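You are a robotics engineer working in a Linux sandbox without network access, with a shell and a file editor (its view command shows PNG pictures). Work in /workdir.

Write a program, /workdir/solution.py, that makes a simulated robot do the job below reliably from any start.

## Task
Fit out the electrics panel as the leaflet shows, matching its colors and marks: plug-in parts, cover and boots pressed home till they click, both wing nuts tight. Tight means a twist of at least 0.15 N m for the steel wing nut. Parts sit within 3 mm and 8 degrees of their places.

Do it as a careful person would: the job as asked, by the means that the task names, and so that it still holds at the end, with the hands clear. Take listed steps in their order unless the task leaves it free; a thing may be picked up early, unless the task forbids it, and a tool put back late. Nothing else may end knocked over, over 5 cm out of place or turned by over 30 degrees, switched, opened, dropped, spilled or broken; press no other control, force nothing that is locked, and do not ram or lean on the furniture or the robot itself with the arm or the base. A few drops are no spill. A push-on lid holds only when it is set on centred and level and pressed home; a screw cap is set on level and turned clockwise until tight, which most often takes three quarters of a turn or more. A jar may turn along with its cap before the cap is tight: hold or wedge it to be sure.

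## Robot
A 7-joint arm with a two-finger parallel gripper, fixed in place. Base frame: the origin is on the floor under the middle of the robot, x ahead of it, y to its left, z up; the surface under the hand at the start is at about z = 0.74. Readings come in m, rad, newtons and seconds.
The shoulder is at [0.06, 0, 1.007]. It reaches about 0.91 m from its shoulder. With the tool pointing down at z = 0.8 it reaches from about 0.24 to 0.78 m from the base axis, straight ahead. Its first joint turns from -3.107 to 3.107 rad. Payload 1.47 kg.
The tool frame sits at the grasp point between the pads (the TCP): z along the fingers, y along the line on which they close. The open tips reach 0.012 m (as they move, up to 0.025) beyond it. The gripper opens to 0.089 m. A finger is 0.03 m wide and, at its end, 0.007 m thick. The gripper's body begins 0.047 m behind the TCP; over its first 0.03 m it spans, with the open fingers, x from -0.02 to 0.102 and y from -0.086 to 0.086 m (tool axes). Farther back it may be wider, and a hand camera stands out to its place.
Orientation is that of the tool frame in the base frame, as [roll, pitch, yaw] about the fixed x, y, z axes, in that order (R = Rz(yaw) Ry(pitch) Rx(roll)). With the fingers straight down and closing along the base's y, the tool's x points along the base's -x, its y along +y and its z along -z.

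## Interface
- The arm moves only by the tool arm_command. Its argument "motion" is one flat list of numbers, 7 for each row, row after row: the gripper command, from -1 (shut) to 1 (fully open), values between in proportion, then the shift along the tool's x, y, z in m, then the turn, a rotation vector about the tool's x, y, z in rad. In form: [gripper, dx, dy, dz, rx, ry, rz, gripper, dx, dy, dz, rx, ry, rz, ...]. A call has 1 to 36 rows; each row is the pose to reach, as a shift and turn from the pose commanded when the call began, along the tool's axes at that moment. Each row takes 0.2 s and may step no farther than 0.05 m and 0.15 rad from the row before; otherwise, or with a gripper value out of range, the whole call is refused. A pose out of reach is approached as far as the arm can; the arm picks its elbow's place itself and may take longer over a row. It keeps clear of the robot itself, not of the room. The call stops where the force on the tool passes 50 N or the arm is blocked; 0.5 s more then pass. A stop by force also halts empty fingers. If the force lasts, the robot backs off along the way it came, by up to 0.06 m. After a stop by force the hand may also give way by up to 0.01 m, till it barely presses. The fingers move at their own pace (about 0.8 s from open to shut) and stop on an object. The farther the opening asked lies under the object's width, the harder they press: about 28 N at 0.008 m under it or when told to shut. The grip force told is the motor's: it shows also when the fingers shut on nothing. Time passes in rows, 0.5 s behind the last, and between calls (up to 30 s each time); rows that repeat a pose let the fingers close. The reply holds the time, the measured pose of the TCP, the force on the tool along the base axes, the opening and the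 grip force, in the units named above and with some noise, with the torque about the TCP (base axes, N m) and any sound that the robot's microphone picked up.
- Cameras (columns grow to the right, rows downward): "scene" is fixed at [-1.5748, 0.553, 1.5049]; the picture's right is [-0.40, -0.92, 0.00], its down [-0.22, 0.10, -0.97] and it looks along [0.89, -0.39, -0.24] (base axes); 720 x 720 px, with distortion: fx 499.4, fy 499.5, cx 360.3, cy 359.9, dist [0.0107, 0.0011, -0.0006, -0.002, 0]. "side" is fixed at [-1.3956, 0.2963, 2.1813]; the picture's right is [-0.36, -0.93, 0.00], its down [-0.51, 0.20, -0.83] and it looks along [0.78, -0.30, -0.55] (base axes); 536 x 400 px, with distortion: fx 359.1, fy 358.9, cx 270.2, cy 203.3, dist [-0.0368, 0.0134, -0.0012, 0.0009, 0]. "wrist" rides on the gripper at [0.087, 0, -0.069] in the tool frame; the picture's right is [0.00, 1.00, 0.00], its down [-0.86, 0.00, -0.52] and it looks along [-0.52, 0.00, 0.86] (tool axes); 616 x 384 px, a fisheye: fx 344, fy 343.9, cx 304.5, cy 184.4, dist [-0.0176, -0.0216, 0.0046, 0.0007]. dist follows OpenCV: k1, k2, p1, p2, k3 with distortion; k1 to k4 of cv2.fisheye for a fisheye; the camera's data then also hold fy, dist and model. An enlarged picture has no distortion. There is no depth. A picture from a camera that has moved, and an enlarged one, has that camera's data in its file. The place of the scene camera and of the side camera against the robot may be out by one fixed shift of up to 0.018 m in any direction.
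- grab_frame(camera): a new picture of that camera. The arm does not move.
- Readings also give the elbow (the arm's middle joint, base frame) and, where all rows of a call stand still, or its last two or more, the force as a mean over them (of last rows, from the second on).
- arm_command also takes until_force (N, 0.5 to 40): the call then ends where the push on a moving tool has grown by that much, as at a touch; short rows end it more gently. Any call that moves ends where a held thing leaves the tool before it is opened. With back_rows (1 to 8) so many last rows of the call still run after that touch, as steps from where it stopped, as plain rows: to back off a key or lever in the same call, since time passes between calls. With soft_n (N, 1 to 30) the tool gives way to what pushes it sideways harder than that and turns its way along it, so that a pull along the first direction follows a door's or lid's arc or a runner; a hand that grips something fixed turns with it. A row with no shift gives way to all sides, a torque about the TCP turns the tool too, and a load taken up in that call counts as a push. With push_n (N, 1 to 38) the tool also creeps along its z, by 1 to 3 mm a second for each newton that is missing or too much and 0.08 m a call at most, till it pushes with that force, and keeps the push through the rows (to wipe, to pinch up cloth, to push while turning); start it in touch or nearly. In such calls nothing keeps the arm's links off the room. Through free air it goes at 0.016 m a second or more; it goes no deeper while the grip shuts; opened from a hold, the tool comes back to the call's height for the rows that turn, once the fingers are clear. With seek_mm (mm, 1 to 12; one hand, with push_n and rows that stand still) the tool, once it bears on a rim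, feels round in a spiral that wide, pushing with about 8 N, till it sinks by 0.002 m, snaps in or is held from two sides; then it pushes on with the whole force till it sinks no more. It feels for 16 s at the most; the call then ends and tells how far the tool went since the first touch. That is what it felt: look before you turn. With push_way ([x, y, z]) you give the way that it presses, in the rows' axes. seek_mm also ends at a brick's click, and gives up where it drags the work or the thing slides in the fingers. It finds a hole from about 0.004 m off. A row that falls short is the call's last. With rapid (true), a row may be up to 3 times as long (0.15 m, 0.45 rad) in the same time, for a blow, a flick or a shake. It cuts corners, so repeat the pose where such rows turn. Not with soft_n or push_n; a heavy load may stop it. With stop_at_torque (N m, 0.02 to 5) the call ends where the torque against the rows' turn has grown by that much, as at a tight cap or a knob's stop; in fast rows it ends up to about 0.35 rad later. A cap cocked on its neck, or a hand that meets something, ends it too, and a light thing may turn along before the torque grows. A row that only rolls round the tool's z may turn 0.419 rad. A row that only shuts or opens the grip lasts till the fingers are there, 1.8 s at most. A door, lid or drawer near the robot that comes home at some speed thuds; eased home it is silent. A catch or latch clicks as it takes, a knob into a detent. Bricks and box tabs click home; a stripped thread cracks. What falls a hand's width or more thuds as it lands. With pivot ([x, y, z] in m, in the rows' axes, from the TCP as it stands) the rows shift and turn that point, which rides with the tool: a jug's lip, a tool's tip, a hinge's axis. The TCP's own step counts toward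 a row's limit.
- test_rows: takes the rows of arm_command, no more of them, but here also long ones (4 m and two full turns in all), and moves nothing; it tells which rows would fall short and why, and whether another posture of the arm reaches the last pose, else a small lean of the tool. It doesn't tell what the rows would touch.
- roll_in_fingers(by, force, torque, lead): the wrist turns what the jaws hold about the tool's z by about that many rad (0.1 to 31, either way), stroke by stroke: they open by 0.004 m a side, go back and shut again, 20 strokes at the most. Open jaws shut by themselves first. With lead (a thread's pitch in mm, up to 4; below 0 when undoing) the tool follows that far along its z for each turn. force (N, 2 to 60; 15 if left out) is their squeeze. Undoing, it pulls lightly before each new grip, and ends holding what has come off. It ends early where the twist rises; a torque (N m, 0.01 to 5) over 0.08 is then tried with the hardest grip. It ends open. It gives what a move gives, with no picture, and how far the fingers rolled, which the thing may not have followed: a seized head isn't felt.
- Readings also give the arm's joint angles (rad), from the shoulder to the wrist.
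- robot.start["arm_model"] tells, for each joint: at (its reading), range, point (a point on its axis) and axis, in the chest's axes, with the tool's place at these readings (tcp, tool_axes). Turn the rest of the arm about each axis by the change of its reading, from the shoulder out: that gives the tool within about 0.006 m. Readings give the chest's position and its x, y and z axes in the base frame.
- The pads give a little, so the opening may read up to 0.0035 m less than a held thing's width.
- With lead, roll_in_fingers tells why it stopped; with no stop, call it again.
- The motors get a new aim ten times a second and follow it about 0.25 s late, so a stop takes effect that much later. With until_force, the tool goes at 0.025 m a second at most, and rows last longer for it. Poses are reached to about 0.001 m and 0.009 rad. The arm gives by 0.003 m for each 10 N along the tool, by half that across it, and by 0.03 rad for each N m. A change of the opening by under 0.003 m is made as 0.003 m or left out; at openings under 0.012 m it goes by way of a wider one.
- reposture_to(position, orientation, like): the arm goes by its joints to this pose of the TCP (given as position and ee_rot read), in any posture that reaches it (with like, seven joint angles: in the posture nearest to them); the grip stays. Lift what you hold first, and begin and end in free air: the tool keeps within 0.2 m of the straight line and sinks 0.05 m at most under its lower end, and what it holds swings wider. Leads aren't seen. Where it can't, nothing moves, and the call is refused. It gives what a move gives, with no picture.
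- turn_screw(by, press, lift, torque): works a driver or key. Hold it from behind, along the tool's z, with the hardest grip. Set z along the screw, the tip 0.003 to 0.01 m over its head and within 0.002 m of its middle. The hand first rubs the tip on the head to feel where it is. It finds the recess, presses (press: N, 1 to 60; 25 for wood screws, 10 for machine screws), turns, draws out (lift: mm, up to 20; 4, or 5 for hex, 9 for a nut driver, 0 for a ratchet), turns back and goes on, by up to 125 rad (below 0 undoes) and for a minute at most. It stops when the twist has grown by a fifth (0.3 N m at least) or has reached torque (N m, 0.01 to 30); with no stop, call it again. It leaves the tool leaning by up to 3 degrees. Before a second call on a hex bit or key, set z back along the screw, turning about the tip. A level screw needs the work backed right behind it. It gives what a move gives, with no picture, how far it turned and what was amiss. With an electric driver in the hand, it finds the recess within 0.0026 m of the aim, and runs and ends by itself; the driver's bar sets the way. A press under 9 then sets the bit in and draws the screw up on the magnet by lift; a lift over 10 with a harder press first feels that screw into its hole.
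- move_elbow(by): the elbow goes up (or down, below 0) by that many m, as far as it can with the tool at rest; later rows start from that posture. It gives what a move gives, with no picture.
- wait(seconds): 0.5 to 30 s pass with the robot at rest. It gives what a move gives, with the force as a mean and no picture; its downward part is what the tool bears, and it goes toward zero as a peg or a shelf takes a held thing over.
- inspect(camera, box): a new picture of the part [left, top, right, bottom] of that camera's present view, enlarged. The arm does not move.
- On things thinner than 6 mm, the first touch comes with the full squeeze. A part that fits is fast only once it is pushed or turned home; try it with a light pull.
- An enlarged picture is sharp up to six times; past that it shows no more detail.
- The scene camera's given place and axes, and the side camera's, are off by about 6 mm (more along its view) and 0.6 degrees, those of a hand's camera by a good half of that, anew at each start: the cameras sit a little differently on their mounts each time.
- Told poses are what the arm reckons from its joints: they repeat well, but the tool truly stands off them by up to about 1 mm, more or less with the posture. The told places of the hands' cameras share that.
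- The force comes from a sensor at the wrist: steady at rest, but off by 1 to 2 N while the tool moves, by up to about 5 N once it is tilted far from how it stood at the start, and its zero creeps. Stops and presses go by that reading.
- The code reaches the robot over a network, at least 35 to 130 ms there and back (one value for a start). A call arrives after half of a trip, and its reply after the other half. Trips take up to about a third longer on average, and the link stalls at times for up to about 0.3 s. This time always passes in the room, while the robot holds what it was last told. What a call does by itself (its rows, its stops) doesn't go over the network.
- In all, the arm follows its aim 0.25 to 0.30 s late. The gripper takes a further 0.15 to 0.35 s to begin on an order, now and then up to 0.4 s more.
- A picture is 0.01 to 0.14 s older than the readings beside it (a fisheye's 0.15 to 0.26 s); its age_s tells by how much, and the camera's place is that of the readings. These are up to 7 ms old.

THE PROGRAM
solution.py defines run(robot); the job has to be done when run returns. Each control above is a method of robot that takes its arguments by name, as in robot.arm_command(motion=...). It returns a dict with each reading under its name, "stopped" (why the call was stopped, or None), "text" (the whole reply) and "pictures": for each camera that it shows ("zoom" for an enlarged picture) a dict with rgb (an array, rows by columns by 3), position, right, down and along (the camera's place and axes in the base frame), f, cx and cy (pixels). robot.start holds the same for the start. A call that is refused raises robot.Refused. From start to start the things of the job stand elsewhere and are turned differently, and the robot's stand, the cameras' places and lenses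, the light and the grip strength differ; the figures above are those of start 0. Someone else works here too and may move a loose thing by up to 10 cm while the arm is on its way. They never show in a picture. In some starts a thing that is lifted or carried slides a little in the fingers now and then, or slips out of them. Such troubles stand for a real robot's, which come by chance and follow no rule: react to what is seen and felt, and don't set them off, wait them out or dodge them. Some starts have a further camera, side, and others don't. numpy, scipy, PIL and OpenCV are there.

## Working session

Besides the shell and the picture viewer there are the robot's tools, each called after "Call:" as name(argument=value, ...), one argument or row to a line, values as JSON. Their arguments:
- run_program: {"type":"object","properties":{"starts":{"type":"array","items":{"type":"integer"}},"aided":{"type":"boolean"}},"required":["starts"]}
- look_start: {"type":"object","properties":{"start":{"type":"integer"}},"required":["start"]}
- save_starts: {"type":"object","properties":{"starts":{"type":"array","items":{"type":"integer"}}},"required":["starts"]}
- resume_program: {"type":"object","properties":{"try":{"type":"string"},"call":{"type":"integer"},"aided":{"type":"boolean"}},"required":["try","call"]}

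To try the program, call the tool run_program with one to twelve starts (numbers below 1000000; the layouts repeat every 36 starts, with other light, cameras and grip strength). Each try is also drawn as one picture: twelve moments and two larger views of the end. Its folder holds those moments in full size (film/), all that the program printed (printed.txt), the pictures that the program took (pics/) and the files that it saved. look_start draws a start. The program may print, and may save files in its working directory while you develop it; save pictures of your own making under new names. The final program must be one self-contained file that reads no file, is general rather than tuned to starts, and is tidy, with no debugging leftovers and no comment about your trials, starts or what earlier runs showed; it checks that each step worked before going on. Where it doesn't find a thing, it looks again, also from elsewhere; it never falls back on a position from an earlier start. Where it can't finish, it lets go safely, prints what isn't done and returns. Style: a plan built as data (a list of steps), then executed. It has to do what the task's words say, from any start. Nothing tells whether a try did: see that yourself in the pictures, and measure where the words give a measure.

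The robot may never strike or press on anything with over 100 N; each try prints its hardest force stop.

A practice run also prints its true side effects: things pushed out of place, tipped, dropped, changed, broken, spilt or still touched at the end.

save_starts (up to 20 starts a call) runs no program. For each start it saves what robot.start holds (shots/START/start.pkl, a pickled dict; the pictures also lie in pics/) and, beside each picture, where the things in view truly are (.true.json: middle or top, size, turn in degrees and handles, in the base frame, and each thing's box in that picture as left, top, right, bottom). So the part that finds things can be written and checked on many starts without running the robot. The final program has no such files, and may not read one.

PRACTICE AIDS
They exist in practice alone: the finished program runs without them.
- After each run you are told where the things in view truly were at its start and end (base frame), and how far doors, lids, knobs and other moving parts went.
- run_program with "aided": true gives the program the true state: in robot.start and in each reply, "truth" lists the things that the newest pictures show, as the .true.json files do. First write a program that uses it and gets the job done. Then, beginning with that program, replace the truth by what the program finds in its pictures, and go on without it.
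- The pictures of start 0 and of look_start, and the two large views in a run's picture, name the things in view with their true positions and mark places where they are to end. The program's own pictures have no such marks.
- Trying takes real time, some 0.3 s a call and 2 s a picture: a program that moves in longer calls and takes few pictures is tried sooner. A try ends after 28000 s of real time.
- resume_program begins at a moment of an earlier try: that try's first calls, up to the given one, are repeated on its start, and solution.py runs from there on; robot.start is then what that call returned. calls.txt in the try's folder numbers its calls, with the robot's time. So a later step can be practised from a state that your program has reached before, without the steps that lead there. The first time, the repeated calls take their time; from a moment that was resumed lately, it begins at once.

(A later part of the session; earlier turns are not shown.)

```bash
cd /workdir; cat src/10_geom.py src/20_models.py src/25_kinds.py
```

```text
import collections
import functools
import itertools

import cv2
import numpy as np
from scipy import ndimage
from scipy.spatial.transform import Rotation

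X, Y, Z = np.eye(3)
DEG = np.pi / 180


# ---------------------------------------------------------------- geometry

def unit(v):
    v = np.asarray(v, float)
    return v / np.sqrt((v * v).sum(-1, keepdims=True) + 1e-24)


def cross(a, b):
    return a.take((1, 2, 0), -1) * b.take((2, 0, 1), -1) - a.take((2, 0, 1), -1) * b.take((1, 2, 0), -1)


def shift(*offset):
    T = np.eye(4)
    T[:3, 3] = np.ravel(offset)
    return T


def spin(rotvec):
    T = np.eye(4)
    T[:3, :3] = cv2.Rodrigues(np.asarray(rotvec, float))[0]
    return T


def frame(x, z, origin=(0, 0, 0)):
    T = shift(origin)
    T[:3, :3] = np.column_stack([x, cross(z, x), z])
    return T


def inverse(T):
    out = np.eye(4)
    out[:3, :3] = T[:3, :3].T
    out[:3, 3] = -T[:3, :3].T @ T[:3, 3]
    return out


def carry(T, points):
    return np.asarray(points, float) @ T[:3, :3].T + T[:3, 3]


def rotvec(R):
    return Rotation.from_matrix(R[:3, :3]).as_rotvec()


def apart(A, B):
    """Distance and angle between two poses."""
    return np.linalg.norm(A[:3, 3] - B[:3, 3]), np.linalg.norm(rotvec(A[:3, :3].T @ B[:3, :3]))


def heading(v):
    return np.arctan2(v[1], v[0])


def level(angle):
    return np.array([np.cos(angle), np.sin(angle), 0.0])


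def rectangle(x, y, length, width):
    return np.array([(-1, -1), (1, -1), (1, 1), (-1, 1)]) * (length / 2, width / 2) + (x, y)


def clearance(first, second, moves=np.zeros((1, 3)), horizon=4.0):
    """The least gap between two sets of boxes (centres, axes, half sizes) for each move of the first set."""
    (ca, Ra, ha), (cb, Rb, hb) = first, second
    ea, eb = ((np.abs(R) * h[:, None]).sum(2) for R, h in ((Ra, ha), (Rb, hb)))
    middle, span = (moves.max(0) + moves.min(0)) / 2, np.ptp(moves, axis=0) / 2
    i, j = np.nonzero((np.abs(cb - ca[:, None] - middle) - ea[:, None] - eb - span < horizon).all(2))
    if not len(i):
        return np.full(len(moves), horizon)
    A, B = Ra[i].transpose(0, 2, 1), Rb[j].transpose(0, 2, 1)
    crossed = unit(cross(A[:, :, None], B[:, None]).reshape(-1, 9, 3) + 1e-9)
    axes = np.concatenate([A, B, crossed], 1)
    reach = (np.abs(axes @ Ra[i]) * ha[i, None]).sum(2) + (np.abs(axes @ Rb[j]) * hb[j, None]).sum(2)
    offset = (axes * (cb[j] - ca[i])[:, None]).sum(2)
    return np.minimum((np.abs(offset[..., None] - axes @ moves.T) - reach[..., None]).max(1).min(0), horizon)


def moved(boxes, T, margin=0.0):
    centres, axes, halves = boxes
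    return carry(T, centres), T[:3, :3] @ axes, halves + margin


def joined(sets):
    return tuple(np.concatenate(column) for column in zip(*sets))


class Shape:
    """A rigid thing made of convex prisms: its edges, painted faces and bounding boxes."""

    def __init__(self, step):
        self.step = step
        self.edges, self.spots, self.solids, self.cases, self.corners = [], [], [], [], []

    def _line(self, at, a, b, side, face, radius=0.0, kind=0, inset=0.8):
        length = np.linalg.norm(b - a)
        if length < 1.2:
            return
        inset = min(inset + radius * (kind == 0), length / 2)
        count = max(1, round((length - 2 * inset) / self.step))
        along = (b - a) / length
        for s in inset + (np.arange(count) + 0.5) / count * (length - 2 * inset):
            axes = [at[:3, :3] @ v for v in (along, side, face)]
            self.edges.append([*carry(at, a + along * s), *np.ravel(axes), radius, kind])

    def _paint(self, at, corners, normal, paint):
        if paint is None:
            return
        middle = corners.mean(0)
        area = np.linalg.norm(cross(corners, np.roll(corners, -1, 0)).sum(0)) / 2
        points = [middle] + [middle + 0.62 * (c - middle) for c in corners[::1 + len(corners) // 7]]
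        for point in points:
            self.spots.append((carry(at, point), at[:3, :3] @ normal, area ** 0.7 / len(points), paint))

    def prism(self, outline, low, high, paint=None, bevel=0.0, at=np.eye(4), radius=0.0, seen=True):
        outline = np.column_stack([outline, np.zeros(len(outline))])
        following = np.roll(outline, -1, 0)
        sides = unit(cross(following - outline, Z))
        for a, b, side, before in zip(outline, following, sides, np.roll(sides, 1, 0)):
            if not seen:
                break
            for z, face in ((high - bevel, Z), (low + bevel, -Z)):
                lift = z * Z - bevel * side
                self._line(at, a + lift, b + lift, side, face, bevel, inset=0.0 if radius else 0.8)
            if not radius:
                corner = a - bevel * (side + before) / (1 + side @ before)
                self._line(at, corner + low * Z, corner + high * Z, side, before, bevel)
            wall = np.array([a + low * Z, b + low * Z, b + high * Z, a + high * Z])
            self._paint(at, wall, side, paint)
        if radius and seen:
            for kind in (1, -1):
                middle = outline.mean(0)
                self._line(at, middle + (low + bevel) * Z, middle + (high - bevel) * Z, Z, Z, radius, kind)
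        self._paint(at, outline + high * Z, Z, paint)
        self._paint(at, outline + low * Z, -Z, paint)
        normals = np.vstack([sides, Z, -Z]) @ at[:3, :3].T
        offsets = np.r_[(sides * outline).sum(1), high, -low] + normals @ at[:3, 3]
        self.solids.append(np.column_stack([normals, offsets - 0.45 * bevel - 0.05]))
        points = np.vstack([outline + low * Z, outline + high * Z])
        self.corners.append(carry(at, points))
        least, most = points.min(0), points.max(0)
        self.cases.append((carry(at, (least + most) / 2), at[:3, :3], (most - least) / 2))
        return self

    def box(self, x, y, length, width, low, high, paint=None, **options):
        return self.prism(rectangle(x, y, length, width), low, high, paint, **options)

    def cylinder(self, x, y, radius, low, high, paint=None, **options):
        count = 24 if radius > 6 else 12
        angles = np.arange(count) * 2 * np.pi / count
        outline = np.column_stack([np.cos(angles), np.sin(angles)]) * radius * (1 + 3 / count ** 2) + (x, y)
        return self.prism(outline, low, high, paint, radius=radius, **options)

    def cap(self, height):
        """Gives the last prism a chamfered top, which takes room but shows no edges of its own."""
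        centre, axes, halves = self.cases.pop()
        self.cases.append((centre + height / 2 * Z, axes, halves + height / 2 * Z))
        return self

    def mark(self, outline, z, paint=None, at=np.eye(4)):
        outline = np.column_stack([outline, np.full(len(outline), z)])
        for a, b in zip(outline, np.roll(outline, -1, 0)):
            self._line(at, a, b, Z, Z, inset=0.3)
        low, high = np.sort(carry(at, [outline.min(0) - 0.5, outline.max(0) + 0.5]), axis=0)
        self.spots = [spot for spot in self.spots if (spot[0] < low).any() or (spot[0] > high).any()]
        self._paint(at, outline + 0.1 * Z, Z, paint)
        return self

    def patch(self, outline, z, paint, at=np.eye(4)):
        self._paint(at, np.column_stack([outline, np.full(len(outline), z)]), Z, paint)
        return self

    def dots(self, points, z, paint, weight):
        self.spots += [(np.array([x, y, z]), Z, weight, paint) for x, y in points]
        return self

    def done(self):
        self.planes = np.vstack(self.solids)
        self.first_plane = np.cumsum([0] + [len(s) for s in self.solids[:-1]])
        self.edges = np.array(self.edges).reshape(-1, 14)
        self.hull = np.vstack(self.corners)
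        self.middle = (self.hull.min(0) + self.hull.max(0)) / 2
        self.radius = np.linalg.norm(self.hull - self.middle, axis=1).max()
        self.cases = tuple(np.array(column) for column in zip(*self.cases))
        self.spots = tuple(np.array(column) for column in zip(*self.spots))
        return self

    def contains(self, T, points):
        outside = carry(inverse(T), points) @ self.planes[:, :3].T - self.planes[:, 3]
        return (np.maximum.reduceat(outside, self.first_plane, axis=1) < 0).any(1)

    def hides(self, T, points, eye):
        """Which points this shape, at pose T, hides from the eye."""
        back = inverse(T)
        normals, offsets = self.planes[:, :3], self.planes[:, 3]
        start = carry(back, points) @ normals.T - offsets
        end = normals @ carry(back, eye) - offsets
        with np.errstate(divide='ignore', invalid='ignore'):
            crossing = start / (start - end)
        enter = np.where(start > 0, np.where(end < 0, crossing, 2.0), 0.0)
        leave = np.where((start <= 0) & (end > 0), crossing, 1.0)
        enter = np.maximum.reduceat(enter, self.first_plane, axis=1)
        return (enter < np.minimum.reduceat(leave, self.first_plane, axis=1)).any(1)

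    def unhidden(self, T, points, eye, others):
        free = ~self.hides(T, points, eye)
        centres = np.array([pose[:3, :3] @ shape.middle + pose[:3, 3] for shape, pose in others]).reshape(-1, 3)
        gaps = np.linalg.norm(cross(centres - eye, unit(carry(T, self.middle) - eye)), axis=1) - self.radius
        for gap, (shape, pose) in zip(gaps, others):
            if gap < shape.radius:
                free &= ~shape.hides(pose, points, eye)
        return free

    def faces(self, T, eye, others=()):
        """Painted points that the eye sees, with their weights and paints."""
        point, normal, weight, paint = self.spots
        facing = (normal * unit(carry(inverse(T), eye) - point)).sum(1)
        keep = np.flatnonzero(facing > 0.2)
        keep = keep[self.unhidden(T, carry(T, point + 0.2 * normal)[keep], eye, others)]
        return carry(T, point[keep]), (weight * facing)[keep], paint[keep]

    def outline(self, T, eye, others=()):
        """Points and directions of the edges that the eye sees, and which of them are silhouette."""
        edges = self.edges
        point, along, side, face = (edges[:, i:i + 3] for i in (0, 3, 6, 9))
        radius, kind = edges[:, 12:13], edges[:, 13]
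        sight = unit(carry(inverse(T), eye) - point)
        front, top = (side * sight).sum(1) > 0.06, (face * sight).sum(1) > 0.06
        outward = unit(cross(along, sight))
        outward *= np.where(kind != 0, kind, np.sign((outward * (side + face)).sum(1)))[:, None]
        crease = front & top & (kind == 0)
        outward[crease] = unit(side + face)[crease]
        keep = front | top | (kind != 0)
        point = (point + radius * outward)[keep]
        probe = carry(T, point + 0.15 * outward[keep] + 0.3 * sight[keep])
        free = self.unhidden(T, probe, eye, others)
        return carry(T, point[free]), along[keep][free] @ T[:3, :3].T, ~crease[keep][free]


# ---------------------------------------------------------------- the kit (mm)

DECK, RACK_TOP, RIB, ROD_TOP, CHAMFER = 26.0, 15.0, 15.0, 111.0, 0.9
ALONG_X, ALONG_Y = frame(X, -Y), frame(Y, X)
RELAY_BLADES = ((8, 0, ALONG_Y), (0, 8.4, ALONG_X), (0, -8.4, ALONG_X), (-8.4, 0, ALONG_X))
FLASHER_BLADES = ((-8, 0, ALONG_Y), (2, 8.4, ALONG_X), (2, -8.4, ALONG_X))
FUSE_BLADES = ((4.6, 0, ALONG_X), (-4.6, 0, ALONG_X))
WING = np.array([(5.5, 1.5), (10.1, 2.9), (15.9, 8.3), (16.8, 13.1), (14.4, 16.8), (10.4, 16.2), (5.7, 9)])


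def panel_shape():
    s, rim = Shape(2.0).box(-0.5, 3, 200, 308, 0, 6, bevel=0.8), DECK - CHAMFER
    for x, y in ((0, 95), (0, 143), (80, 25), (-85, 25), (70, -132), (-45, -143)):
        s.patch(rectangle(x, y, 30, 24), 6, 'slate')
    s.box(58, -59, 54, 84, 6, rim).cap(CHAMFER).mark(rectangle(58, -59, 7.5, 41.5), rim)
    for k, (blades, paint) in enumerate([(RELAY_BLADES, 'blue')] * 3 + [(FLASHER_BLADES, 'white')]):
        s.box(-6, 11 - 45 * k, 34, 34, 6, rim).cap(CHAMFER).mark(rectangle(-21.4, 11 - 45 * k, 2.5, 22), rim + 0.3)
        s.patch(rectangle(-6, 11 - 45 * k, 34, 40), rim, paint)
        for x, y, way in blades:
            s.mark(rectangle(x - 6, y + 11 - 45 * k, *((7.5, 2.3) if way is ALONG_X else (2.3, 7.5))), rim)
    s.box(-62, -59.5, 27.7, 117, 17, rim).cap(CHAMFER).box(-62, -59.5, 36, 125, 6, 17, bevel=0.5)
    for k in range(6):
        s.mark(rectangle(-90.5, -12 - 19 * k, 16, 16), 6.1).mark(rectangle(-62, -12 - 19 * k, 15.5, 2.1), rim)
    for side in (1, -1):
        s.box(side * 58.5, 95, 3, 66, 6, 21.5).cylinder(side * 70, 95, 3, 6, ROD_TOP, bevel=1.0)
        s.mark(rectangle(side * 44, 50, 16, 16), 6.1)
        for y in (-140.7, 147):
            s.cylinder(-0.5 + side * 89, y, 5, 6, 8.5, bevel=1.2)
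        for y in (63.5, 126.5):
            s.box(side * 43.5, y, 27, 3, 6, 21.5)
    return s.done()


def with_blades(s, blades, length, width):
    w, tip = width / 2, -length
    outline = np.array([(-w, 0), (-w, tip + 1.8), (1.4 - w, tip), (w - 1.4, tip), (w, tip + 1.8), (w, 0)])
    for x, y, way in blades:
        s.prism(outline, -0.42, 0.42, 'metal', at=shift(x, y, 0) @ way)
    return s.done()


def relay_shape():
    s = Shape(1.5).box(0, 0, 27.9, 27.9, 0, 25, 'black', bevel=1.0).mark(rectangle(-10, 0, 4, 22.2), 25.2, 'white')
    return with_blades(s, RELAY_BLADES, 11, 6.4)


def flasher_shape():
    s = Shape(1.5).cylinder(0, 0, 15, 0, 30, 'orange', bevel=1.2).mark(rectangle(-8.7, 0, 4, 16), 30.2, 'black')
    return with_blades(s, FLASHER_BLADES, 11, 6.4)


def fuse_shape(colour):
    s = Shape(1.0).box(0, 0, 18.95, 5.06, 3, 12.3, colour, bevel=0.4).box(0, 0, 14.4, 4.2, 0, 3, colour)
    return with_blades(s, FUSE_BLADES, 6.6, 5.3)


def nut_shape():
    s = Shape(1.0).cylinder(0, 0, 6.5, 0, 9, 'metal', bevel=0.3)
    for angle in (0, np.pi):
        s.prism(WING, -1.45, 1.45, 'metal', at=spin(angle * Z) @ ALONG_X)
    return s.done()


def ignition_shape():
    letters = np.array([(2.5, 25), (-2.5, 25), (-2.7, 20.6), (3.4, 20), (3.2, 7.7), (0.5, 10.5), (3.5, 2.2), (3.5, -2.8),
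                        (-2.5, -9.4), (-0.8, -14.4)])
    s = Shape(2.5).box(0, 0, 50, 78, 0, 20, 'blue', bevel=1.5).box(0, 0, 6, 40, -8, 0, seen=False)
    return s.dots(letters, 20, 'white', 7).dots(-letters, 20, 'blue', 7).done()


def battery_shape():
    s = Shape(2.5).box(0, 0, 111.6, 57.6, 0, 85, 'black', bevel=2.0)
    for side, paint in ((1, 'red'), (-1, None)):
        s.cylinder(side * 38, -18.8, 3.9, 85, 93, bevel=0.6).mark(rectangle(side * 19, -19, 15.2, 15.2), 85.1, paint)
    return s.done()


def bar_shape():
    s = Shape(2.0).box(0, 0, 163.6, 17.8, 0, 6, 'metal')
    ring = 4.1 * np.array([level(a)[:2] for a in np.arange(12) * np.pi / 6])
    for side in (1, -1):
        s.mark(ring + (side * 70, 0), 6).mark(ring + (side * 70, 0), 0, at=spin(np.pi * X))
    return s.done()


def rack_shape():
    s = Shape(2.5).box(0, 0, 34, 184, 0, RACK_TOP - CHAMFER, 'white').cap(CHAMFER)
    for k in range(6):
        s.mark(rectangle(0, 30 * (k - 2.5), 15.5, 2.2), RACK_TOP - CHAMFER)
    return s.done()


def cradle_shape():
    s = Shape(2.5).box(0, 0, 40, 76, 0, 3, 'wood', bevel=0.3)
    for side in (1, -1):
        s.box(0, side * 31, 40, 10, 3, 13, 'wood', bevel=0.3)
    return s.done()


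def rest_shape():
    s = Shape(9.0).box(-24, 0, 100, 170, 0, 3, seen=False)
    return s.box(0, 0, 44, 80, 3, RIB, seen=False).box(-66, 0, 8, 120, 3, RIB, seen=False).done()


def leaflet_shape():
    s = Shape(8.0).box(148, 0, 296, 430, -2, 2, at=shift(-96, 0, 0) @ spin(-63.3 * DEG * Y), seen=False)
    return s.box(135, 0, 270, 430, -2, 2, at=shift(96, 0, 0) @ spin(-102.5 * DEG * Y), seen=False).done()


def fingertip(gap):
    """How far the fingers reach beyond the tool centre point."""
    return np.sqrt(55 ** 2 - (gap / 2 - 10) ** 2) - 30.7


@functools.lru_cache(maxsize=64)
def hand_shape(gap):
    s, tip = Shape(1.0), fingertip(gap)
    pad = np.array([(-13, 0), (13, 0), (15, 2), (15, 35.5), (13, 37.5), (-13, 37.5), (-15, 35.5), (-15, 2)])
    for side in (1, -1):
        s.prism(pad + (0, tip - 37.5), -1, 1, at=shift(0, side * (gap / 2 + 1), 0) @ ALONG_X)
        s.box(0, side * (gap / 2 + 4.6), 30, 5.2, tip - 38, tip)
        s.box(0, side * (gap / 2 + 10.6), 16.8, 6.8, tip - 45, tip - 11.5)
        s.box(0, side * (gap / 2 + 10), 31, 16, -50, tip - 38, seen=False)
        s.box(0, side * (gap / 2 + 31), 14, 32, -75, tip - 47, seen=False)
    for x, length, width, low, high in ((0, 42, 104, -80, -47), (0, 74, 100, -150, -80), (-40, 22, 36, -128, -80),
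                                        (0, 86, 112, -180, -150), (0, 92, 92, -300, -180)):
        s.box(x, 0, length, width, low, high, seen=False)
    return s.done()


def camera_shape():
    at = shift(87, 0, -69) @ spin(-31.1 * DEG * Y)
    return Shape(9.0).box(0, 0, 24, 24, -12, 12, at=at).box(-38, 0, 60, 10, -12, 2, at=at @ spin(-6 * DEG * Y)).done()


@functools.lru_cache(maxsize=64)
def hand_boxes(gap):
    """Boxes round the hand and its camera, with room to spare behind the fingers."""
    centres, axes, halves = joined([hand_shape(gap).cases, CAMERA.cases])
    return centres, axes, halves + 2.5 * (centres[:, 2:] < -45)


PANEL, CAMERA = panel_shape(), camera_shape()
SOCKET_ROW = Shape(9.0).box(-6, -56.5, 34, 169, 12, DECK).done()


class Grip:
    """One way for the jaws to stand to a part, with the shifts at which the pads still cover it well."""

    def __init__(self, shape, face, size, width, share, turn):
        self.shape, self.size, self.width, self.share, self.turn = shape, size, width, share, turn
        self.tips = face @ spin(turn * Y)
        self.base = self.tips @ shift(0, 0, -fingertip(width))

    def shifts(self):
        """Shifts of the tool along its own axes, and how poor the hold is at each."""
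        grid = np.array([(x, 0, z) for x in np.arange(-18, 19, 1.5) for z in np.arange(-6, 22)])
        steps = np.linspace(-1, 1, 9)
        patch = carry(spin(-self.turn * Y), [(u * self.size[0], 0, v * self.size[1]) for u in steps for v in steps])
        x, z = grid[:, :1], grid[:, 2:]
        covered = ((np.abs(patch[:, 0] - x) < 14.5) & (np.abs(patch[:, 2] - z + 18.7) < 18.3)).mean(1)
        hull = carry(inverse(self.tips), self.shape.hull)
        wide = hull[np.abs(hull[:, 1]) > self.width / 2 + 0.6]
        good = (covered >= self.share * covered.max()) & ~((np.abs(wide[:, 0] - x) < 16) & (wide[:, 2] < z + 1)).any(1)
        return grid[good], (2 * (1 - covered / covered.max()) + 0.01 * np.abs(grid).sum(1))[good]


def across(angles, width, length, low, high, lean=180, share=0.5, cost=0.0):
    """Holds on a part's sides: the pads are to cover this length, between these heights."""
    return [(frame(level(angle * DEG), -Z, (0, 0, (low + high) / 2)), (length / 2, (high - low) / 2), width,
             lean, share, cost) for angle in angles]


def endwise(angles, low, high, length, depth):
    """Holds from a part's top to its foot, good only for fetching it."""
    return [(frame(cross(side * Z, level(angle * DEG)), level(angle * DEG), (0, 0, (low + high) / 2)),
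             (length / 2, depth / 2), high - low, 70, 0.7, 3.0) for angle in angles for side in (1, -1)]


def on_sides(count, among=None):
    return [spin(90 * DEG * X) @ spin(2 * np.pi * k / count * Z) for k in range(among or count)]


class Kind:
    """A sort of thing: its shape and chief paint, how it may lie and where the jaws may take it."""

    def __init__(self, shape, paint, rests, holds=(), turns=1, guises=1, steady=1, firm=None, edge=3.5, rolls=False):
        self.shape, self.paint, self.holds, self.firm, self.edge = shape, paint, holds, firm, edge
        self.turns, self.guises, self.steady, self.rolls = turns, guises, steady, rolls
        self.rests = [shift(-carry(R, shape.middle) * (1, 1, 0) - carry(R, shape.hull)[:, 2].min() * Z) @ R
                      for R in rests]

    def grips(self):
        """All grips, with their costs and the tool's axes in the part's frame."""
        found = [(Grip(self.shape, face, size, width, share, turn * DEG), cost)
                 for face, size, width, lean, share, cost in self.holds
                 for turn in range(-170, 181, 10) if abs(turn) <= lean]
        grips, costs = zip(*found)
        return grips, np.array(costs), np.array([grip.base[:3, :3] for grip in grips])

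    def twins(self, T):
        """The poses that are the same as this one."""
        return [T @ spin(2 * np.pi * k / self.turns * Z) for k in range(self.turns)]

    def lookalikes(self, T):
        """The poses that only marks and blades tell from this one."""
        return [T @ spin(2 * np.pi * k / self.guises * Z) for k in range(self.guises)]


UPRIGHT, FLIPPED = [np.eye(4)], [spin(np.pi * X)]
OVER_X, OVER_Y, ALL_ROUND = (90, 270), (0, 180), range(0, 360, 15)


def fuse_kind(colour):
    holds = across(OVER_X, 18.95, 4.6, 3.3, 12) + across(OVER_Y, 5.06, 18, 3.3, 12) + endwise(OVER_X, -6.6, 12.3, 12, 2)
    return Kind(fuse_shape(colour), colour, on_sides(4, 2) + FLIPPED, holds, turns=2, firm=5.06)


def boot_kind(colour):
    return Kind(Shape(1.0).cylinder(0, 0, 8, 0, 15, colour, bevel=2.0).done(), colour, UPRIGHT + on_sides(1),
                across(ALL_ROUND, 16, 6, 7, 13, share=0.6), turns=24, rolls=True)


KINDS = {
    'panel': Kind(PANEL, 'slate', UPRIGHT),
    'leaflet': Kind(leaflet_shape(), 'white', UPRIGHT),
    'battery': Kind(battery_shape(), 'black', UPRIGHT, across(OVER_Y, 57.6, 30, 56, 82, lean=30, share=0.8), guises=2),
    'pad': Kind(Shape(2.5).box(0, 0, 111, 57, 0, 6, 'rust', bevel=1.0).done(), 'rust', UPRIGHT,
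                across(OVER_Y, 57, 30, 0.5, 5.5, lean=20), turns=2),
    'squeezed pad': Kind(Shape(2.5).box(0, 0, 111, 55.2, 0, 6, 'rust', bevel=1.0).done(), 'rust', UPRIGHT),
    'bar': Kind(bar_shape(), 'metal', UPRIGHT, across(OVER_Y, 17.8, 30, 0.5, 5.5, lean=20), turns=2),
    'ignition unit': Kind(ignition_shape(), 'blue', [spin(18 * DEG * Y), spin(-18 * DEG * Y)] + UPRIGHT,
                          across(OVER_X, 50, 30, 2, 18, lean=60) + across(OVER_Y, 78, 30, 2, 18), guises=2, steady=2),
    'cover': Kind(Shape(2.5).box(0, 0, 34, 123, 0, 23.4, 'clear', bevel=0.5).done(), 'clear', UPRIGHT,
                  across(OVER_X, 34, 30, 6, 22, lean=40), turns=2, edge=1.2),
    'flasher': Kind(flasher_shape(), 'orange', on_sides(12) + UPRIGHT + FLIPPED,
                    across(ALL_ROUND, 30, 8, 2, 28) + endwise(range(0, 360, 30), -11, 30, 20, 20), guises=18, steady=13,
                    rolls=True),
    'relay': Kind(relay_shape(), 'black', on_sides(4) + UPRIGHT + FLIPPED,
                  across(OVER_X + OVER_Y, 27.9, 26, 1, 24) + endwise(OVER_X + OVER_Y, -11, 25, 20, 20), guises=4, steady=5),
    'wing nut': Kind(nut_shape(), 'metal', on_sides(1) + UPRIGHT,
                     across(OVER_X, 33.6, 5, 10, 16, share=0.95) + across(OVER_Y, 2.9, 28, 10, 16, lean=0)
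                     + endwise(OVER_X, 0, 16.8, 26, 3), turns=2, firm=2.9, rolls=True),
    'red boot': boot_kind('red'),
    'black boot': boot_kind('black'),
    'rest': Kind(rest_shape(), 'wood', UPRIGHT),
    'rack': Kind(rack_shape(), 'white', UPRIGHT, turns=2),
    'cradle': Kind(cradle_shape(), 'wood', UPRIGHT, turns=2),
    **{f'{colour} fuse': fuse_kind(colour) for colour in ('green', 'red', 'yellow', 'beige', 'blue', 'white')},
}
```

```bash
cd /workdir; cat src/30_vision.py src/35_search.py
```

```text
# ---------------------------------------------------------------- pictures

# Colours as shares of the table's, with the spread of their hue and of their lightness.
PAINTS = {
    'slate': ((0.42, 0.48, 0.62), 0.035, 0.4), 'black': ((0.28, 0.29, 0.34), 0.035, 0.5),
    'white': ((1.15, 1.21, 1.38), 0.016, 0.3), 'metal': ((1.0, 1.06, 1.25), 0.018, 0.6),
    'clear': ((0.78, 0.81, 0.87), 0.011, 0.3), 'blue': ((0.33, 0.58, 1.17), 0.035, 0.6),
    'red': ((1.05, 0.32, 0.34), 0.035, 0.5), 'rust': ((0.87, 0.37, 0.27), 0.035, 0.4),
    'orange': ((1.14, 0.62, 0.19), 0.035, 0.5), 'yellow': ((1.2, 1.1, 0.42), 0.022, 0.4),
    'beige': ((1.11, 0.96, 0.73), 0.012, 0.35), 'wood': ((0.82, 0.65, 0.47), 0.016, 0.5),
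    'green': ((0.37, 0.92, 0.56), 0.04, 0.5), 'table': ((1.0, 1.0, 1.0), 0.008, 0.4),
}


def tone(rgb):
    total = rgb.sum(-1, keepdims=True) + 0.06
    return np.concatenate([(rgb[..., ::2] + 0.02) / total, np.log(total)], -1)


def table_tint(rgb):
    """The colour of the table, taken as the commonest of the warm, light ones in a picture."""
    pixels = rgb[::4, ::4].reshape(-1, 3).astype(np.float32)
    warmth = pixels[:, 1] - pixels[:, 2] + 0.2 * pixels.sum(1)
    return np.median(pixels[warmth >= np.percentile(warmth, 70)], axis=0)


def camera_pose(picture):
    T = shift(np.asarray(picture['position']) * 1000)
    T[:3, :3] = Rotation.from_matrix(np.column_stack([picture[axis] for axis in ('right', 'down', 'along')])).as_matrix()
    return T


class View:
    """An undistorted picture with the pose of the camera that took it."""

    def __init__(self, picture, mount=np.eye(4), cover=(), tint=None):
        self.rgb = np.asarray(picture['rgb'], np.uint8)
        self.tint = tint if tint is not None else table_tint(self.rgb)
        self.told = camera_pose(picture)
        self.focal, self.centre = picture['f'], np.array([picture['cx'], picture['cy']])
        self.cover = list(cover)
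        self.layers = {}
        self.lines = np.full((*self.rgb.shape[:2], 2), 100, np.uint8)
        self.remount(mount)

    def remount(self, mount):
        self.pose = self.told @ mount
        self.eye = self.pose[:3, 3]

    def project(self, points):
        local = (points - self.eye) @ self.pose[:3, :3]
        return local[..., :2] / np.maximum(local[..., 2:], 1.0) * self.focal + self.centre

    def rays(self, pixels):
        flat = (np.asarray(pixels, float) - self.centre) / self.focal
        return np.concatenate([flat, np.ones_like(flat[..., :1])], -1) @ self.pose[:3, :3].T

    def ground(self, pixels, height):
        rays = self.rays(pixels)
        return self.eye + rays * ((height - self.eye[2]) / np.minimum(rays[..., 2:], -1e-3))

    def scale(self, point):
        """Pixels to the millimetre at a point."""
        return self.focal / max((point - self.eye) @ self.pose[:3, 2], 1.0)

    def holds(self, pixels, border=2):
        size = np.array(self.rgb.shape[1::-1])
        return ((pixels > border) & (pixels < size - 1 - border)).all(-1)

    def slopes(self, pixels, blur):
        """Colour gradients at some pixels; the root evens them out between dark and bright things."""
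        blur = 2 ** (round(2 * np.log2(np.clip(blur, 1, 12))) / 2)
        stride = round(blur / 1.25)
        if blur not in self.layers:
            soft = cv2.GaussianBlur(16 * np.sqrt(self.rgb + np.float32(8)), (0, 0), blur)
            self.layers[blur] = [np.rint(cv2.Sobel(soft, cv2.CV_32F, *d)[::stride, ::stride] * 16 * blur).astype(np.int16)
                                 for d in ((1, 0), (0, 1))]
        return [sample(layer, pixels / stride) / np.float32(128) for layer in self.layers[blur]]

    def likeness(self, paint):
        """How near each pixel comes to a paint, from 0 to 250."""
        if paint not in self.layers:
            colour, hue, light = PAINTS[paint]
            glare = (tone(np.array(colour)) - tone(np.array(PAINTS['white'][0])))[:2]
            spread = np.diag([hue, hue, light]) ** 2
            spread[:2, :2] += np.outer(glare, glare) * 0.22 ** 2
            root = np.linalg.cholesky(np.linalg.inv(spread)).T / 2
            off = cv2.transform(self.tones(), np.column_stack([root, -root @ tone(np.array(colour))]))
            self.layers[paint] = np.rint(250 / (1 + cv2.transform(off * off, np.ones((1, 3)))) ** 2).astype(np.uint8)
        return self.layers[paint]

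    def tones(self):
        if 'tone' not in self.layers:
            self.layers['tone'] = tone(cv2.GaussianBlur(self.rgb / np.float32(self.tint), (0, 0), 1.0)).astype(np.float16)
        return self.layers['tone'].astype(np.float32)

    def contrast(self, pixels, normals, blur):
        """Strength of the edges that cross the normals at these pixels."""
        dx, dy = self.slopes(pixels, blur)
        nx, ny = normals[..., :1].astype(np.float32), normals[..., 1:].astype(np.float32)
        across, along = (np.sqrt(np.einsum('...i,...i', v, v)) for v in (dx * nx + dy * ny, dy * nx - dx * ny))
        return np.maximum(across - 1.5 * along, 0)

    def discount(self, shape, T, others=()):
        """Notes where a known thing's edges run, so that they don't speak for another."""
        points, pixels, normals, _ = self.edges(shape, T, others)
        for point, pixel, (x, y) in zip(points, pixels, normals):
            scale = self.scale(point)
            ends = np.rint(pixel + np.outer((1, -1), (y, -x)) * scale * shape.step / 2).astype(int).tolist()
            cv2.line(self.lines, *ends, (200 * x * x, 100 + 200 * x * y), int(min(2 * scale, 4 + scale)) + 1)

    def novelty(self, pixels, normals):
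        x, y = normals.T
        alike = np.einsum('...i,...i', sample(self.lines, pixels) / 100 - 1, np.column_stack([x * x - y * y, 2 * x * y]))
        return 1 - 0.75 * np.clip(alike, 0, 1) ** 4

    def edges(self, shape, T, others=()):
        points, along, outer = shape.outline(T, self.eye, [*self.cover, *others])
        pixels = self.project(points)
        tangent = unit(self.project(points + 0.1 * along) - pixels)
        keep = self.holds(pixels, 4)
        return points[keep], pixels[keep], (tangent[:, ::-1] * (1, -1))[keep], outer[keep]


def sample(image, pixels):
    flat = np.asarray(pixels, np.float32).reshape(-1, 2)
    count = len(flat)
    flat = np.resize(flat, (count // 1024 + 1, 1024, 2))
    values = cv2.remap(image, flat, None, cv2.INTER_LINEAR, borderMode=cv2.BORDER_REPLICATE)
    return values.reshape(-1, *image.shape[2:])[:count].reshape(pixels.shape[:-1] + image.shape[2:])


def match_edges(view, shape, T, reach, others=()):
    """Pairs the model's edges with the picture's: points, lever rows (mm to mm), offsets and weights."""
    points, pixels, normals, outer = view.edges(shape, T, others)
    if not len(points):
        return np.zeros((0, 3)), np.zeros((0, 3)), np.zeros(0), np.zeros(0)
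    scale = view.scale(points.mean(0))
    width = max(reach * scale, 2.0)
    steps = np.linspace(-width, width, 21)
    line = pixels[:, None] + normals[:, None] * steps[:, None]
    strength = view.contrast(line, normals[:, None], width / 6)
    peak = (strength[:, 1:-1] >= strength[:, :-2]) & (strength[:, 1:-1] > strength[:, 2:])
    merit = peak * np.sqrt(strength[:, 1:-1]) * np.exp(-1.2 * (steps[1:-1] / width) ** 2)
    rows, best = np.arange(len(points)), merit.argmax(1) + 1
    before, at, after = (strength[rows, best + k] for k in (-1, 0, 1))
    offset = steps[best] + 0.5 * (after - before) / np.maximum(2 * at - before - after, 1e-6) * width / 10
    weight = (merit.max(1) > 0) * at ** 2 / (at ** 2 + 25) * np.where(outer, 1.0, 0.6)
    local = (points - view.eye) @ view.pose[:3, :3]
    rows = np.column_stack([normals, -(normals * local[:, :2]).sum(1) / local[:, 2]])
    rows = rows * view.focal / local[:, 2:] / scale @ view.pose[:3, :3].T
    return points, rows, np.clip(offset, -width, width) / scale, weight


def robust_step(rows, offsets, weights, reach, prior, drift):
    """Least squares that drops outliers; the prior pulls the unknowns toward -drift."""
    step = np.zeros(rows.shape[1])
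    for limit in (1.2, 0.8, 0.6, 0.5):
        trust = weights * np.maximum(1 - ((offsets - rows @ step) / (limit * reach)) ** 2, 0) ** 2
        trust /= (0.3 + 0.5 * reach) ** 2
        step = np.linalg.solve(rows.T @ (rows * trust[:, None]) + prior,
                               rows.T @ (trust * offsets) - prior @ drift)
    return step


def fit(shape, T, views, slack, reaches=(3, 2, 1, 0.6, 0.4), others=(), axes=np.eye(3)):
    """Moves a pose until its edges lie on those in the views.

    The slack tells how far it may shift (mm) along and turn (degrees) about the given axes.
    """
    prior = np.diag(1 / (np.array(slack) * [1, 1, 1, DEG, DEG, DEG]) ** 2)
    drift = np.zeros(6)
    for reach in reaches:
        middle = carry(T, shape.middle)
        points, rows, offsets, weights = joined([match_edges(v, shape, T, reach, others) for v in views])
        rows = np.hstack([rows @ axes, cross(points - middle, rows) @ axes])
        step = robust_step(rows, offsets, weights, reach, prior, drift)
        drift += step
        T = shift(middle + axes @ step[:3]) @ spin(axes @ step[3:]) @ shift(-middle) @ T
    return T


def fit_mount(sightings, mount, T, reaches):
    """Finds how the camera sits on its mount together with the pose of the panel.

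    A sighting is a view, a shape, its pose (None for the panel's) and, if known, where the view itself shows it.
    """
    prior = np.diag(1 / np.array([50, 50, 50, 0.002, 0.002, 1, 8, 8, 8, 0.02, 0.02, 0.02]) ** 2)
    for reach in reaches:
        blocks = []
        for view, shape, held, shown in sightings:
            view.remount(mount)
            pose = T if held is None else held
            near = pose if shown is None else view.pose @ shown
            points, rows, offsets, weights = match_edges(view, shape, near, reach if shown is None else 1.0)
            offsets = offsets + (rows * (points - carry(pose @ inverse(near), points))).sum(1)
            axes = view.pose[:3, :3]
            panel = np.hstack([rows, cross(points - T[:3, 3], rows)]) * (held is None)
            camera = -np.hstack([rows @ axes, cross(points - view.eye, rows) @ axes])
            blocks.append((np.hstack([panel, camera]), offsets, weights))
        drift = np.r_[0, 0, 0, cross(Z, T[:3, 2])[:2], 0, mount[:3, 3], rotvec(mount)]
        step = robust_step(*joined(blocks), reach, prior, drift)
        T = shift(T[:3, 3] + step[:3]) @ spin(step[3:6]) @ shift(-T[:3, 3]) @ T
        mount = mount @ shift(step[6:9]) @ spin(step[9:])
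    for view, *_ in sightings:
        view.remount(mount)
    return mount, T


def agreement(kind, T, view, blur, others=(), offsets=np.zeros((1, 2)), most=400):
    """How well a view shows a thing's edges and its paints at each pixel offset, and how much of it is in view."""
    points, pixels, normals, outer = (a[::1 + len(a) // most] for a in view.edges(kind.shape, T, others))
    spots, weights, paints = kind.shape.faces(T, view.eye, [*view.cover, *others])
    spots = view.project(spots)
    weights = weights * view.holds(spots)
    if len(points) < 5 or not weights.any():
        return np.zeros((2, len(offsets))), 0.0
    pixels = pixels + offsets[:, None]
    strength = view.contrast(pixels, normals, blur * view.scale(points.mean(0))) ** 2
    support = strength / (strength + kind.edge ** 2) * view.novelty(pixels, normals)
    edges = np.average(support, axis=1, weights=np.where(outer, 1.0, 0.4))
    colours = sum(sample(view.likeness(paint), spots[paints == paint] + offsets[:, None]) @ weights[paints == paint]
                  for paint in set(paints))
    return np.array([edges, colours / 250 / weights.sum()]), weights.sum()


def rating(kind, T, views, others=(), play=0.8):
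    """How well the views agree with a thing at this pose, from 0 to 1; each view may be off by some play."""
    total, weight = np.zeros(2), 1e-6
    for view in views:
        steps = np.linspace(-play, play, 5) * view.scale(T[:3, 3])
        shares, seen = agreement(kind, T, view, 0.3, others, np.array(list(itertools.product(steps, steps))), 200)
        total, weight = total + seen * shares[:, shares[0].argmax()], weight + seen
    return total[0] / weight * np.sqrt(total[1] / weight)


def sweep(kind, view, point, reach, others=(), rests=None):
    """Rough poses in which a thing may lie near a point, the likeliest first."""
    grain = kind.shape.radius / 11
    steps = np.arange(-(reach // grain), reach // grain + 1) * grain
    moves = np.array([(x, y, 0) for x in steps for y in steps])
    middle = point + kind.rests[0][2, 3] * Z
    offsets = view.project(middle + moves) - view.project(middle)
    found = []
    for rest in rests or kind.rests:
        turns = kind.turns if abs(rest[2, 2]) > 0.99 else 1
        for yaw in np.arange(0, 360 / turns, 12 if turns < 12 else 360):
            T = shift(point) @ spin(yaw * DEG * Z) @ rest
            edges, colours = agreement(kind, T, view, 0.7 * grain, others, offsets, most=70)[0]
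            merit = edges * np.sqrt(colours)
            found.append((merit.max(), shift(moves[merit.argmax()]) @ T))
    return [T for _, T in sorted(found, key=lambda item: -item[0])]


def align(kind, T, view, reach, others=()):
    """Shifts a pose on the level to where a view agrees with it best."""
    middle, steps = carry(T, kind.shape.middle), np.linspace(-reach, reach, 25)
    moves = np.array([(x, y, 0) for x in steps for y in steps])
    edges, colours = agreement(kind, T, view, reach / 16, others, view.project(middle + moves) - view.project(middle), 200)[0]
    return shift(moves[np.argmax(edges * np.sqrt(colours))]) @ T


def settle(kind, T, views, others=(), loose=1.0):
    """Fits a rough pose of a lying thing to the views."""
    grain = kind.shape.radius / 11
    reaches = np.geomspace(2 * grain, max(0.5, 1.2 / max(view.scale(T[:3, 3]) for view in views)), 5)
    tilt = loose if len(kind.rests) > 1 else 0.1
    return fit(kind.shape, T, views, (10, 10, 0.3 * loose, tilt, tilt, 15), reaches, others)


def blobs(kind, view, height, count, others=()):
    """Places where a view has most of a kind's chief paint outside other things, with how much."""
    size = 0.7 * np.sqrt(np.ptp(carry(kind.rests[0], kind.shape.hull)[:, :2], axis=0).prod())
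    size *= view.scale(view.ground(np.array(view.rgb.shape[1::-1]) / 2, height))
    paint = view.likeness(kind.paint).copy()
    for shape, T in others:
        corners = np.clip(view.project(carry(T, shape.hull)), -9000, 9000)
        cv2.fillConvexPoly(paint, cv2.convexHull(corners.astype(np.int32)), 0)
    shrink = min(1.0, 12 / size)
    paint, bare = (cv2.resize(image / np.float32(250), None, fx=shrink, fy=shrink, interpolation=cv2.INTER_AREA)
                   for image in (paint, view.likeness('table')))
    size *= shrink
    merit = cv2.GaussianBlur(paint, (0, 0), 0.35 * size) - 0.7 * cv2.GaussianBlur(paint, (0, 0), size)
    rows, columns = np.nonzero((merit == ndimage.maximum_filter(merit, int(1.5 * size))) & (merit > 0.04))
    best = np.argsort(-merit[rows, columns])[:count]
    rows, columns = rows[best], columns[best]
    points = view.ground((np.column_stack([columns, rows]) + 0.5) / shrink - 0.5, height)
    return list(zip(merit[rows, columns], points, cv2.GaussianBlur(bare, (0, 0), 1.3 * size)[rows, columns]))


def find_leaflet(panel, views):
    """The leaflet's pose: where its foot parts white paper from bare table, behind the panel."""
    grid = np.array(list(itertools.product(range(260, 380, 6), range(-180, 181, 8))))
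    along = np.linspace(-205, 205, 11)
    paper = [(-93, y, 6) for y in along] + [(-96 + h / 2, y, h) for y in (-205, 205) for h in range(15, 90, 15)]
    table = [(-102, y, 0) for y in along] + [(x, y, 0) for y in (-220, 220) for x in range(-96, -66, 6)]
    best = (0.0, None)
    for yaw in np.arange(-15, 16, 2) * DEG:
        total = seen = 0
        for view, (paint, spots) in itertools.product(views, (('metal', paper), ('table', table))):
            pixels = view.project(carry(panel, carry(spin(yaw * Z), spots) + np.c_[grid, 0 * grid[:, 0]][:, None]))
            inside = view.holds(pixels)
            total, seen = total + (sample(view.likeness(paint), pixels) * inside).sum(1, float), seen + inside.sum(1)
        merit = total / (seen + 5)
        if merit.max() > best[0]:
            best = merit.max(), panel @ shift(*grid[merit.argmax()], 0) @ spin(yaw * Z)
    return best[1]
```

```bash
cd /workdir; cat src/40_arm.py
```

```text
# ---------------------------------------------------------------- the arm

LENS = shift(87, 0, -69) @ spin(-0.5428 * Y) @ spin(90 * DEG * Z)
TABLE, MAST = 740.0, np.array([-95.0, 160.0])


def hand_pose(point, face, lean=0.0):
    """The tool at a point with its camera on the side `face` and its fingers pointing that way by `lean`."""
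    return frame(level(face), -Z, point) @ spin(lean * Y)


class Chain:
    """The arm's kinematics."""

    def __init__(self, start):
        model = start['arm_model']
        axes, origin = np.array(start['chest axes']).T, np.array(start['chest position']) * 1000
        self.zero, self.limits = np.array(model['at']), np.array(model['range'])
        self.points = np.array(model['point']) * 1000 @ axes.T + origin
        self.axes = unit(model['axis']) @ axes.T
        self.tool = shift(axes @ np.array(model['tcp']) * 1000 + origin)
        self.tool[:3, :3] = Rotation.from_matrix(axes @ np.array(model['tool_axes']).T).as_matrix()

    def forward(self, q):
        T, points, axes = np.eye(4), [], []
        for point, axis, angle in zip(self.points, self.axes, q - self.zero):
            points.append(carry(T, point))
            axes.append(T[:3, :3] @ axis)
            joint = spin(axis * angle)
            joint[:3, 3] = point - joint[:3, :3] @ point
            T = T @ joint
        return T @ self.tool, np.array(points), np.array(axes)

    def solve(self, goal, near=None):
        """Joint angles with the elbow up (or near given ones) and every joint well inside its range, or None."""
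        wrist = carry(goal, (0, 0, -250)) - self.points[0]
        if np.linalg.norm(wrist) > 790:
            return None
        q = np.array([heading(wrist), 0.2, 0, 1.4, 0, 1.2, 0]) if near is None else near
        low, high = self.limits[:, 0] + 0.12, self.limits[:, 1] - 0.12
        low[6], high[6] = -np.inf, np.inf
        pull = np.diag([0, 0, 2e-4, 0, 1e-5, 0, 0]) * (near is None)
        for _ in range(40):
            T, points, axes = self.forward(q)
            error = np.r_[(goal[:3, 3] - T[:3, 3]) / 300, cv2.Rodrigues(goal[:3, :3] @ T[:3, :3].T)[0].ravel()]
            J = np.hstack([cross(axes, T[:3, 3] - points) / 300, axes]).T
            step = np.linalg.solve(J.T @ J + pull + 1e-3 * np.eye(7), J.T @ error - pull @ q)
            before, q = q, np.clip(q + step / max(1.0, np.abs(step).max() / 0.5), low, high)
            if np.abs(q - before).max() < 0.01:
                break
        q[6] = (q[6] + np.pi) % (2 * np.pi) - np.pi
        return q if np.linalg.norm(error) < 0.012 and abs(q[6]) < self.limits[6, 1] - 0.2 and self.free(points) else None

    @staticmethod
    def free(points):
        """Whether the elbow keeps clear of the camera mast on the robot's stand."""
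        return np.linalg.norm(points[3, :2] - MAST) > 85

    def above(self, T, height, near=None):
        """A pose at a height over another, drawn toward the middle of the arm's reach if need be, and its posture."""
        outward = (T[:3, 3] - self.points[0]) * (1, 1, 0)
        inward = unit(outward) * np.sign(450 - np.linalg.norm(outward))
        rise = max(height - T[2, 3], 0)
        for share in (0, 0.3, 0.6, 1) if rise else (0,):
            pose = shift(rise * Z + share * min(rise, 150) * inward) @ T
            posture = self.solve(pose, near)
            if posture is not None:
                return pose, posture
        return T, near

    def swing(self, first, last, depth=2):
        """Postures that lead from one to another without the tool sagging or swinging wide."""
        A, B, M = (self.forward(q)[0] for q in (first, last, (first + last) / 2))
        off = M[:3, 3] - (A[:3, 3] + B[:3, 3]) / 2
        if depth and (not -25 < off[2] < 50 or np.linalg.norm(off) > 120):
            middle = self.solve(shift(-off[2] * Z) @ M, (first + last) / 2)
            if middle is not None:
                return self.swing(first, middle, depth - 1) + self.swing(middle, last, depth - 1)
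        return [last]


class Trouble(Exception):
    """A step didn't go as planned."""


class Arm:
    """Moves the tool to poses and takes pictures."""

    def __init__(self, robot):
        self.robot, self.chain = robot, Chain(robot.start)
        self.mount, self.sounds = np.eye(4), []
        self.lens = robot.start['pictures']['wrist']
        self.read(robot.start)
        self.aim, self.opening, self.seat = self.pose, self.gap, inverse(self.pose) @ camera_pose(self.lens)

    def read(self, reply):
        self.reply, self.still = reply, False
        self.pose = shift(np.array(reply['position']) * 1000)
        self.pose[:3, :3] = Rotation.from_euler('xyz', reply['ee_rot']).as_matrix()
        self.gap, self.force = reply['finger_gap'] * 1000, np.array(reply['ft_force'])
        self.torque, self.joints = np.array(reply['torque']), np.array(reply['joint angles'])
        self.sounds += [line for line in reply['text'].splitlines() if line.startswith('heard')]

    def clicked(self):
        return any(word in sound for sound in self.sounds for word in ('snap', 'click'))

    def send(self, poses, **options):
        """Goes through poses; tells whether it came to the end of them."""
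        grip = float(np.clip(self.opening / 44.4 - 1, -1, 1))
        for chunk in (poses[first:first + 36] for first in range(0, len(poses), 36)):
            rows = [inverse(self.aim) @ T for T in chunk]
            motion = [float(value) for T in rows for value in (grip, *T[:3, 3] / 1000, *rotvec(T))]
            self.read(self.robot.arm_command(motion=motion, **options))
            self.aim = self.pose if self.reply['stopped'] else chunk[-1]
            if self.reply['stopped']:
                return False
        return True

    def line(self, goal, step=20.0, turn=0.1, rest=0, **options):
        return self.send(between(self.aim, goal, step, turn) + [goal] * rest, **options)

    def touch(self, goal, force, step=2.5):
        """Goes straight toward a pose until something resists; tells how far short of it the tool is."""
        way, lag = unit(goal[:3, 3] - self.aim[:3, 3]), self.aim[:3, 3] - self.pose[:3, 3]
        start, goal = (shift(lag - (lag @ way) * way) @ T for T in (self.aim, goal))
        arrived = self.send(between(start, goal, step, 0.1), until_force=force)
        short = (goal[:3, 3] - self.pose[:3, 3]) @ way
        self.aim = goal if arrived else shift(-short * way) @ goal
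        return short

    def push(self, floor, limit):
        """Bears straight down till there is a click, the force is at its limit or the tool is at the floor."""
        self.rest()
        start, zero = self.aim, self.force
        while not self.clicked() and self.pose[2, 3] > floor and (self.force - zero)[2] < limit - 2:
            force = self.force - zero
            ease = np.clip(force[:2] / 7, -1, 1) * (force[2] > 4)
            if not self.line(shift(*ease, -np.clip((limit - force[2]) / 3.5, 1.2, 2.4)) @ self.aim, rest=1):
                break
        self.rest()
        self.line(shift((self.pose[2, 3] - start[2, 3]) * Z) @ start)
        return self.clicked()

    def seek(self, force):
        """Feels round on a rim for the hole below."""
        self.send([self.aim] * 2, push_n=force, seek_mm=4, push_way=(-self.aim[2, :3]).tolist())
        self.aim = self.pose

    def twist(self, angle, descent, step, torque):
        """Rolls the tool along a thread; tells whether it came to the end before the torque grew too much."""
        start, shares = self.aim, np.linspace(0, 1, 2 + int(abs(angle) / step))[1:]
        return self.send([start @ shift(k * descent * Z) @ spin(k * angle * Z) for k in shares], stop_at_torque=torque)

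    def grip(self, opening):
        if opening != self.opening:
            self.opening = opening
            self.send([self.aim] * 2)

    def gripping(self):
        return self.gap > max(self.opening, 0) + 1.3

    def route(self, goal, obstacles, load):
        """The lowest free way to a pose: where to rise to, and the postures from there."""
        chain, hand = self.chain, joined([hand_boxes(round(self.gap)), *load])
        for height in TABLE + np.array([0, 60, 90, 130, 180, 240, 320, 400]):
            (start, first), (end, last) = chain.above(self.aim, height, self.joints), chain.above(goal, height)
            if last is None:
                continue
            stops = chain.swing(first, last)
            way = (chain.forward(q) for a, b in zip([first] + stops, stops)
                   for q in np.linspace(a, b, 2 + int(abs(b - a).max() / 0.07)))
            slants = [T for A, B in ((self.aim, start), (goal, end)) if np.linalg.norm((A - B)[:2, 3]) > 1
                      for T in between(A, B, 12, 1)]
            if all(chain.free(points) and clearance(moved(hand, T), obstacles, horizon=13)[0] > 12 for T, points, _ in way) \
                    and all(clearance(moved(hand, T), obstacles)[0] > 2 for T in slants):
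                return start, stops
        raise Trouble('there is no free way')

    def travel(self, goal, obstacles, load=()):
        distance, angle = apart(self.aim, goal)
        if distance > 8 or angle > 0.15:
            start, stops = self.route(goal, obstacles, load)
            if start[2, 3] > self.aim[2, 3] + 1:
                self.line(start, step=30)
                self.confirm(start)
            for posture in stops:
                self.reposture(posture, goal)
        if not np.allclose(self.aim, goal, atol=1e-3):
            self.line(goal, step=30)
            self.confirm(goal)

    def reposture(self, posture, goal, depth=2):
        """Goes to a posture by the joints, in two legs where the arm won't do it in one."""
        T = self.chain.forward(posture)[0]
        T = goal if apart(T, goal)[0] < 5 else T
        try:
            self.read(self.robot.reposture_to(position=(T[:3, 3] / 1000).tolist(), like=posture.tolist(),
                                              orientation=Rotation.from_matrix(T[:3, :3]).as_euler('xyz').tolist()))
        except self.robot.Refused as refusal:
            if not depth:
                raise Trouble(f'the arm refused a move ({refusal})')
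            for leg in ((self.joints + posture) / 2, posture):
                self.reposture(leg, goal, depth - 1)
        self.aim = T
        self.confirm(T)

    def confirm(self, goal):
        distance, angle = apart(self.pose, goal)
        if distance > 6 or angle > 0.06:
            self.aim = self.pose
            raise Trouble(f'the arm fell short ({self.reply["stopped"]})')

    def rest(self):
        if not self.still:
            self.read(self.robot.wait(seconds=0.5))
            self.still = True

    def camera(self):
        return self.pose @ self.seat @ self.mount

    def pixel(self, points):
        """Where points lie in the wrist camera's fisheye picture."""
        local = carry(inverse(self.camera()), points)
        angle = np.arctan2(np.linalg.norm(local[..., :2], axis=-1), local[..., 2])
        bent = angle * np.polyval([*self.lens['dist'][::-1], 1], angle ** 2)
        return unit(local[..., :2]) * bent[..., None] * self.lens['f'] + (self.lens['cx'], self.lens['cy'])

    def picture(self, points, margin=0.0):
        """An enlarged picture that holds these points."""
        self.rest()
        points = np.atleast_2d(points)
        pixels = self.pixel(points)
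        margin *= self.lens['f'] / np.linalg.norm(points.mean(0) - self.camera()[:3, 3])
        size = np.array(self.lens['rgb'].shape[1::-1])
        low = np.clip(pixels.min(0) - margin, 0, size - 20)
        high = np.clip(pixels.max(0) + margin, low + 20, size)
        return self.robot.inspect(camera='wrist', box=[float(v) for v in (*low, *high)])['pictures']['zoom']


def between(A, B, step, turn):
    """Poses from A to B, without A."""
    distance, angle = apart(A, B)
    count = max(1, int(np.ceil(max(distance / step, angle / turn))))
    way, twist = B[:3, 3] - A[:3, 3], rotvec(inverse(A) @ B)
    return [shift(way * k / count) @ A @ spin(twist * k / count) for k in range(1, count + 1)]
```

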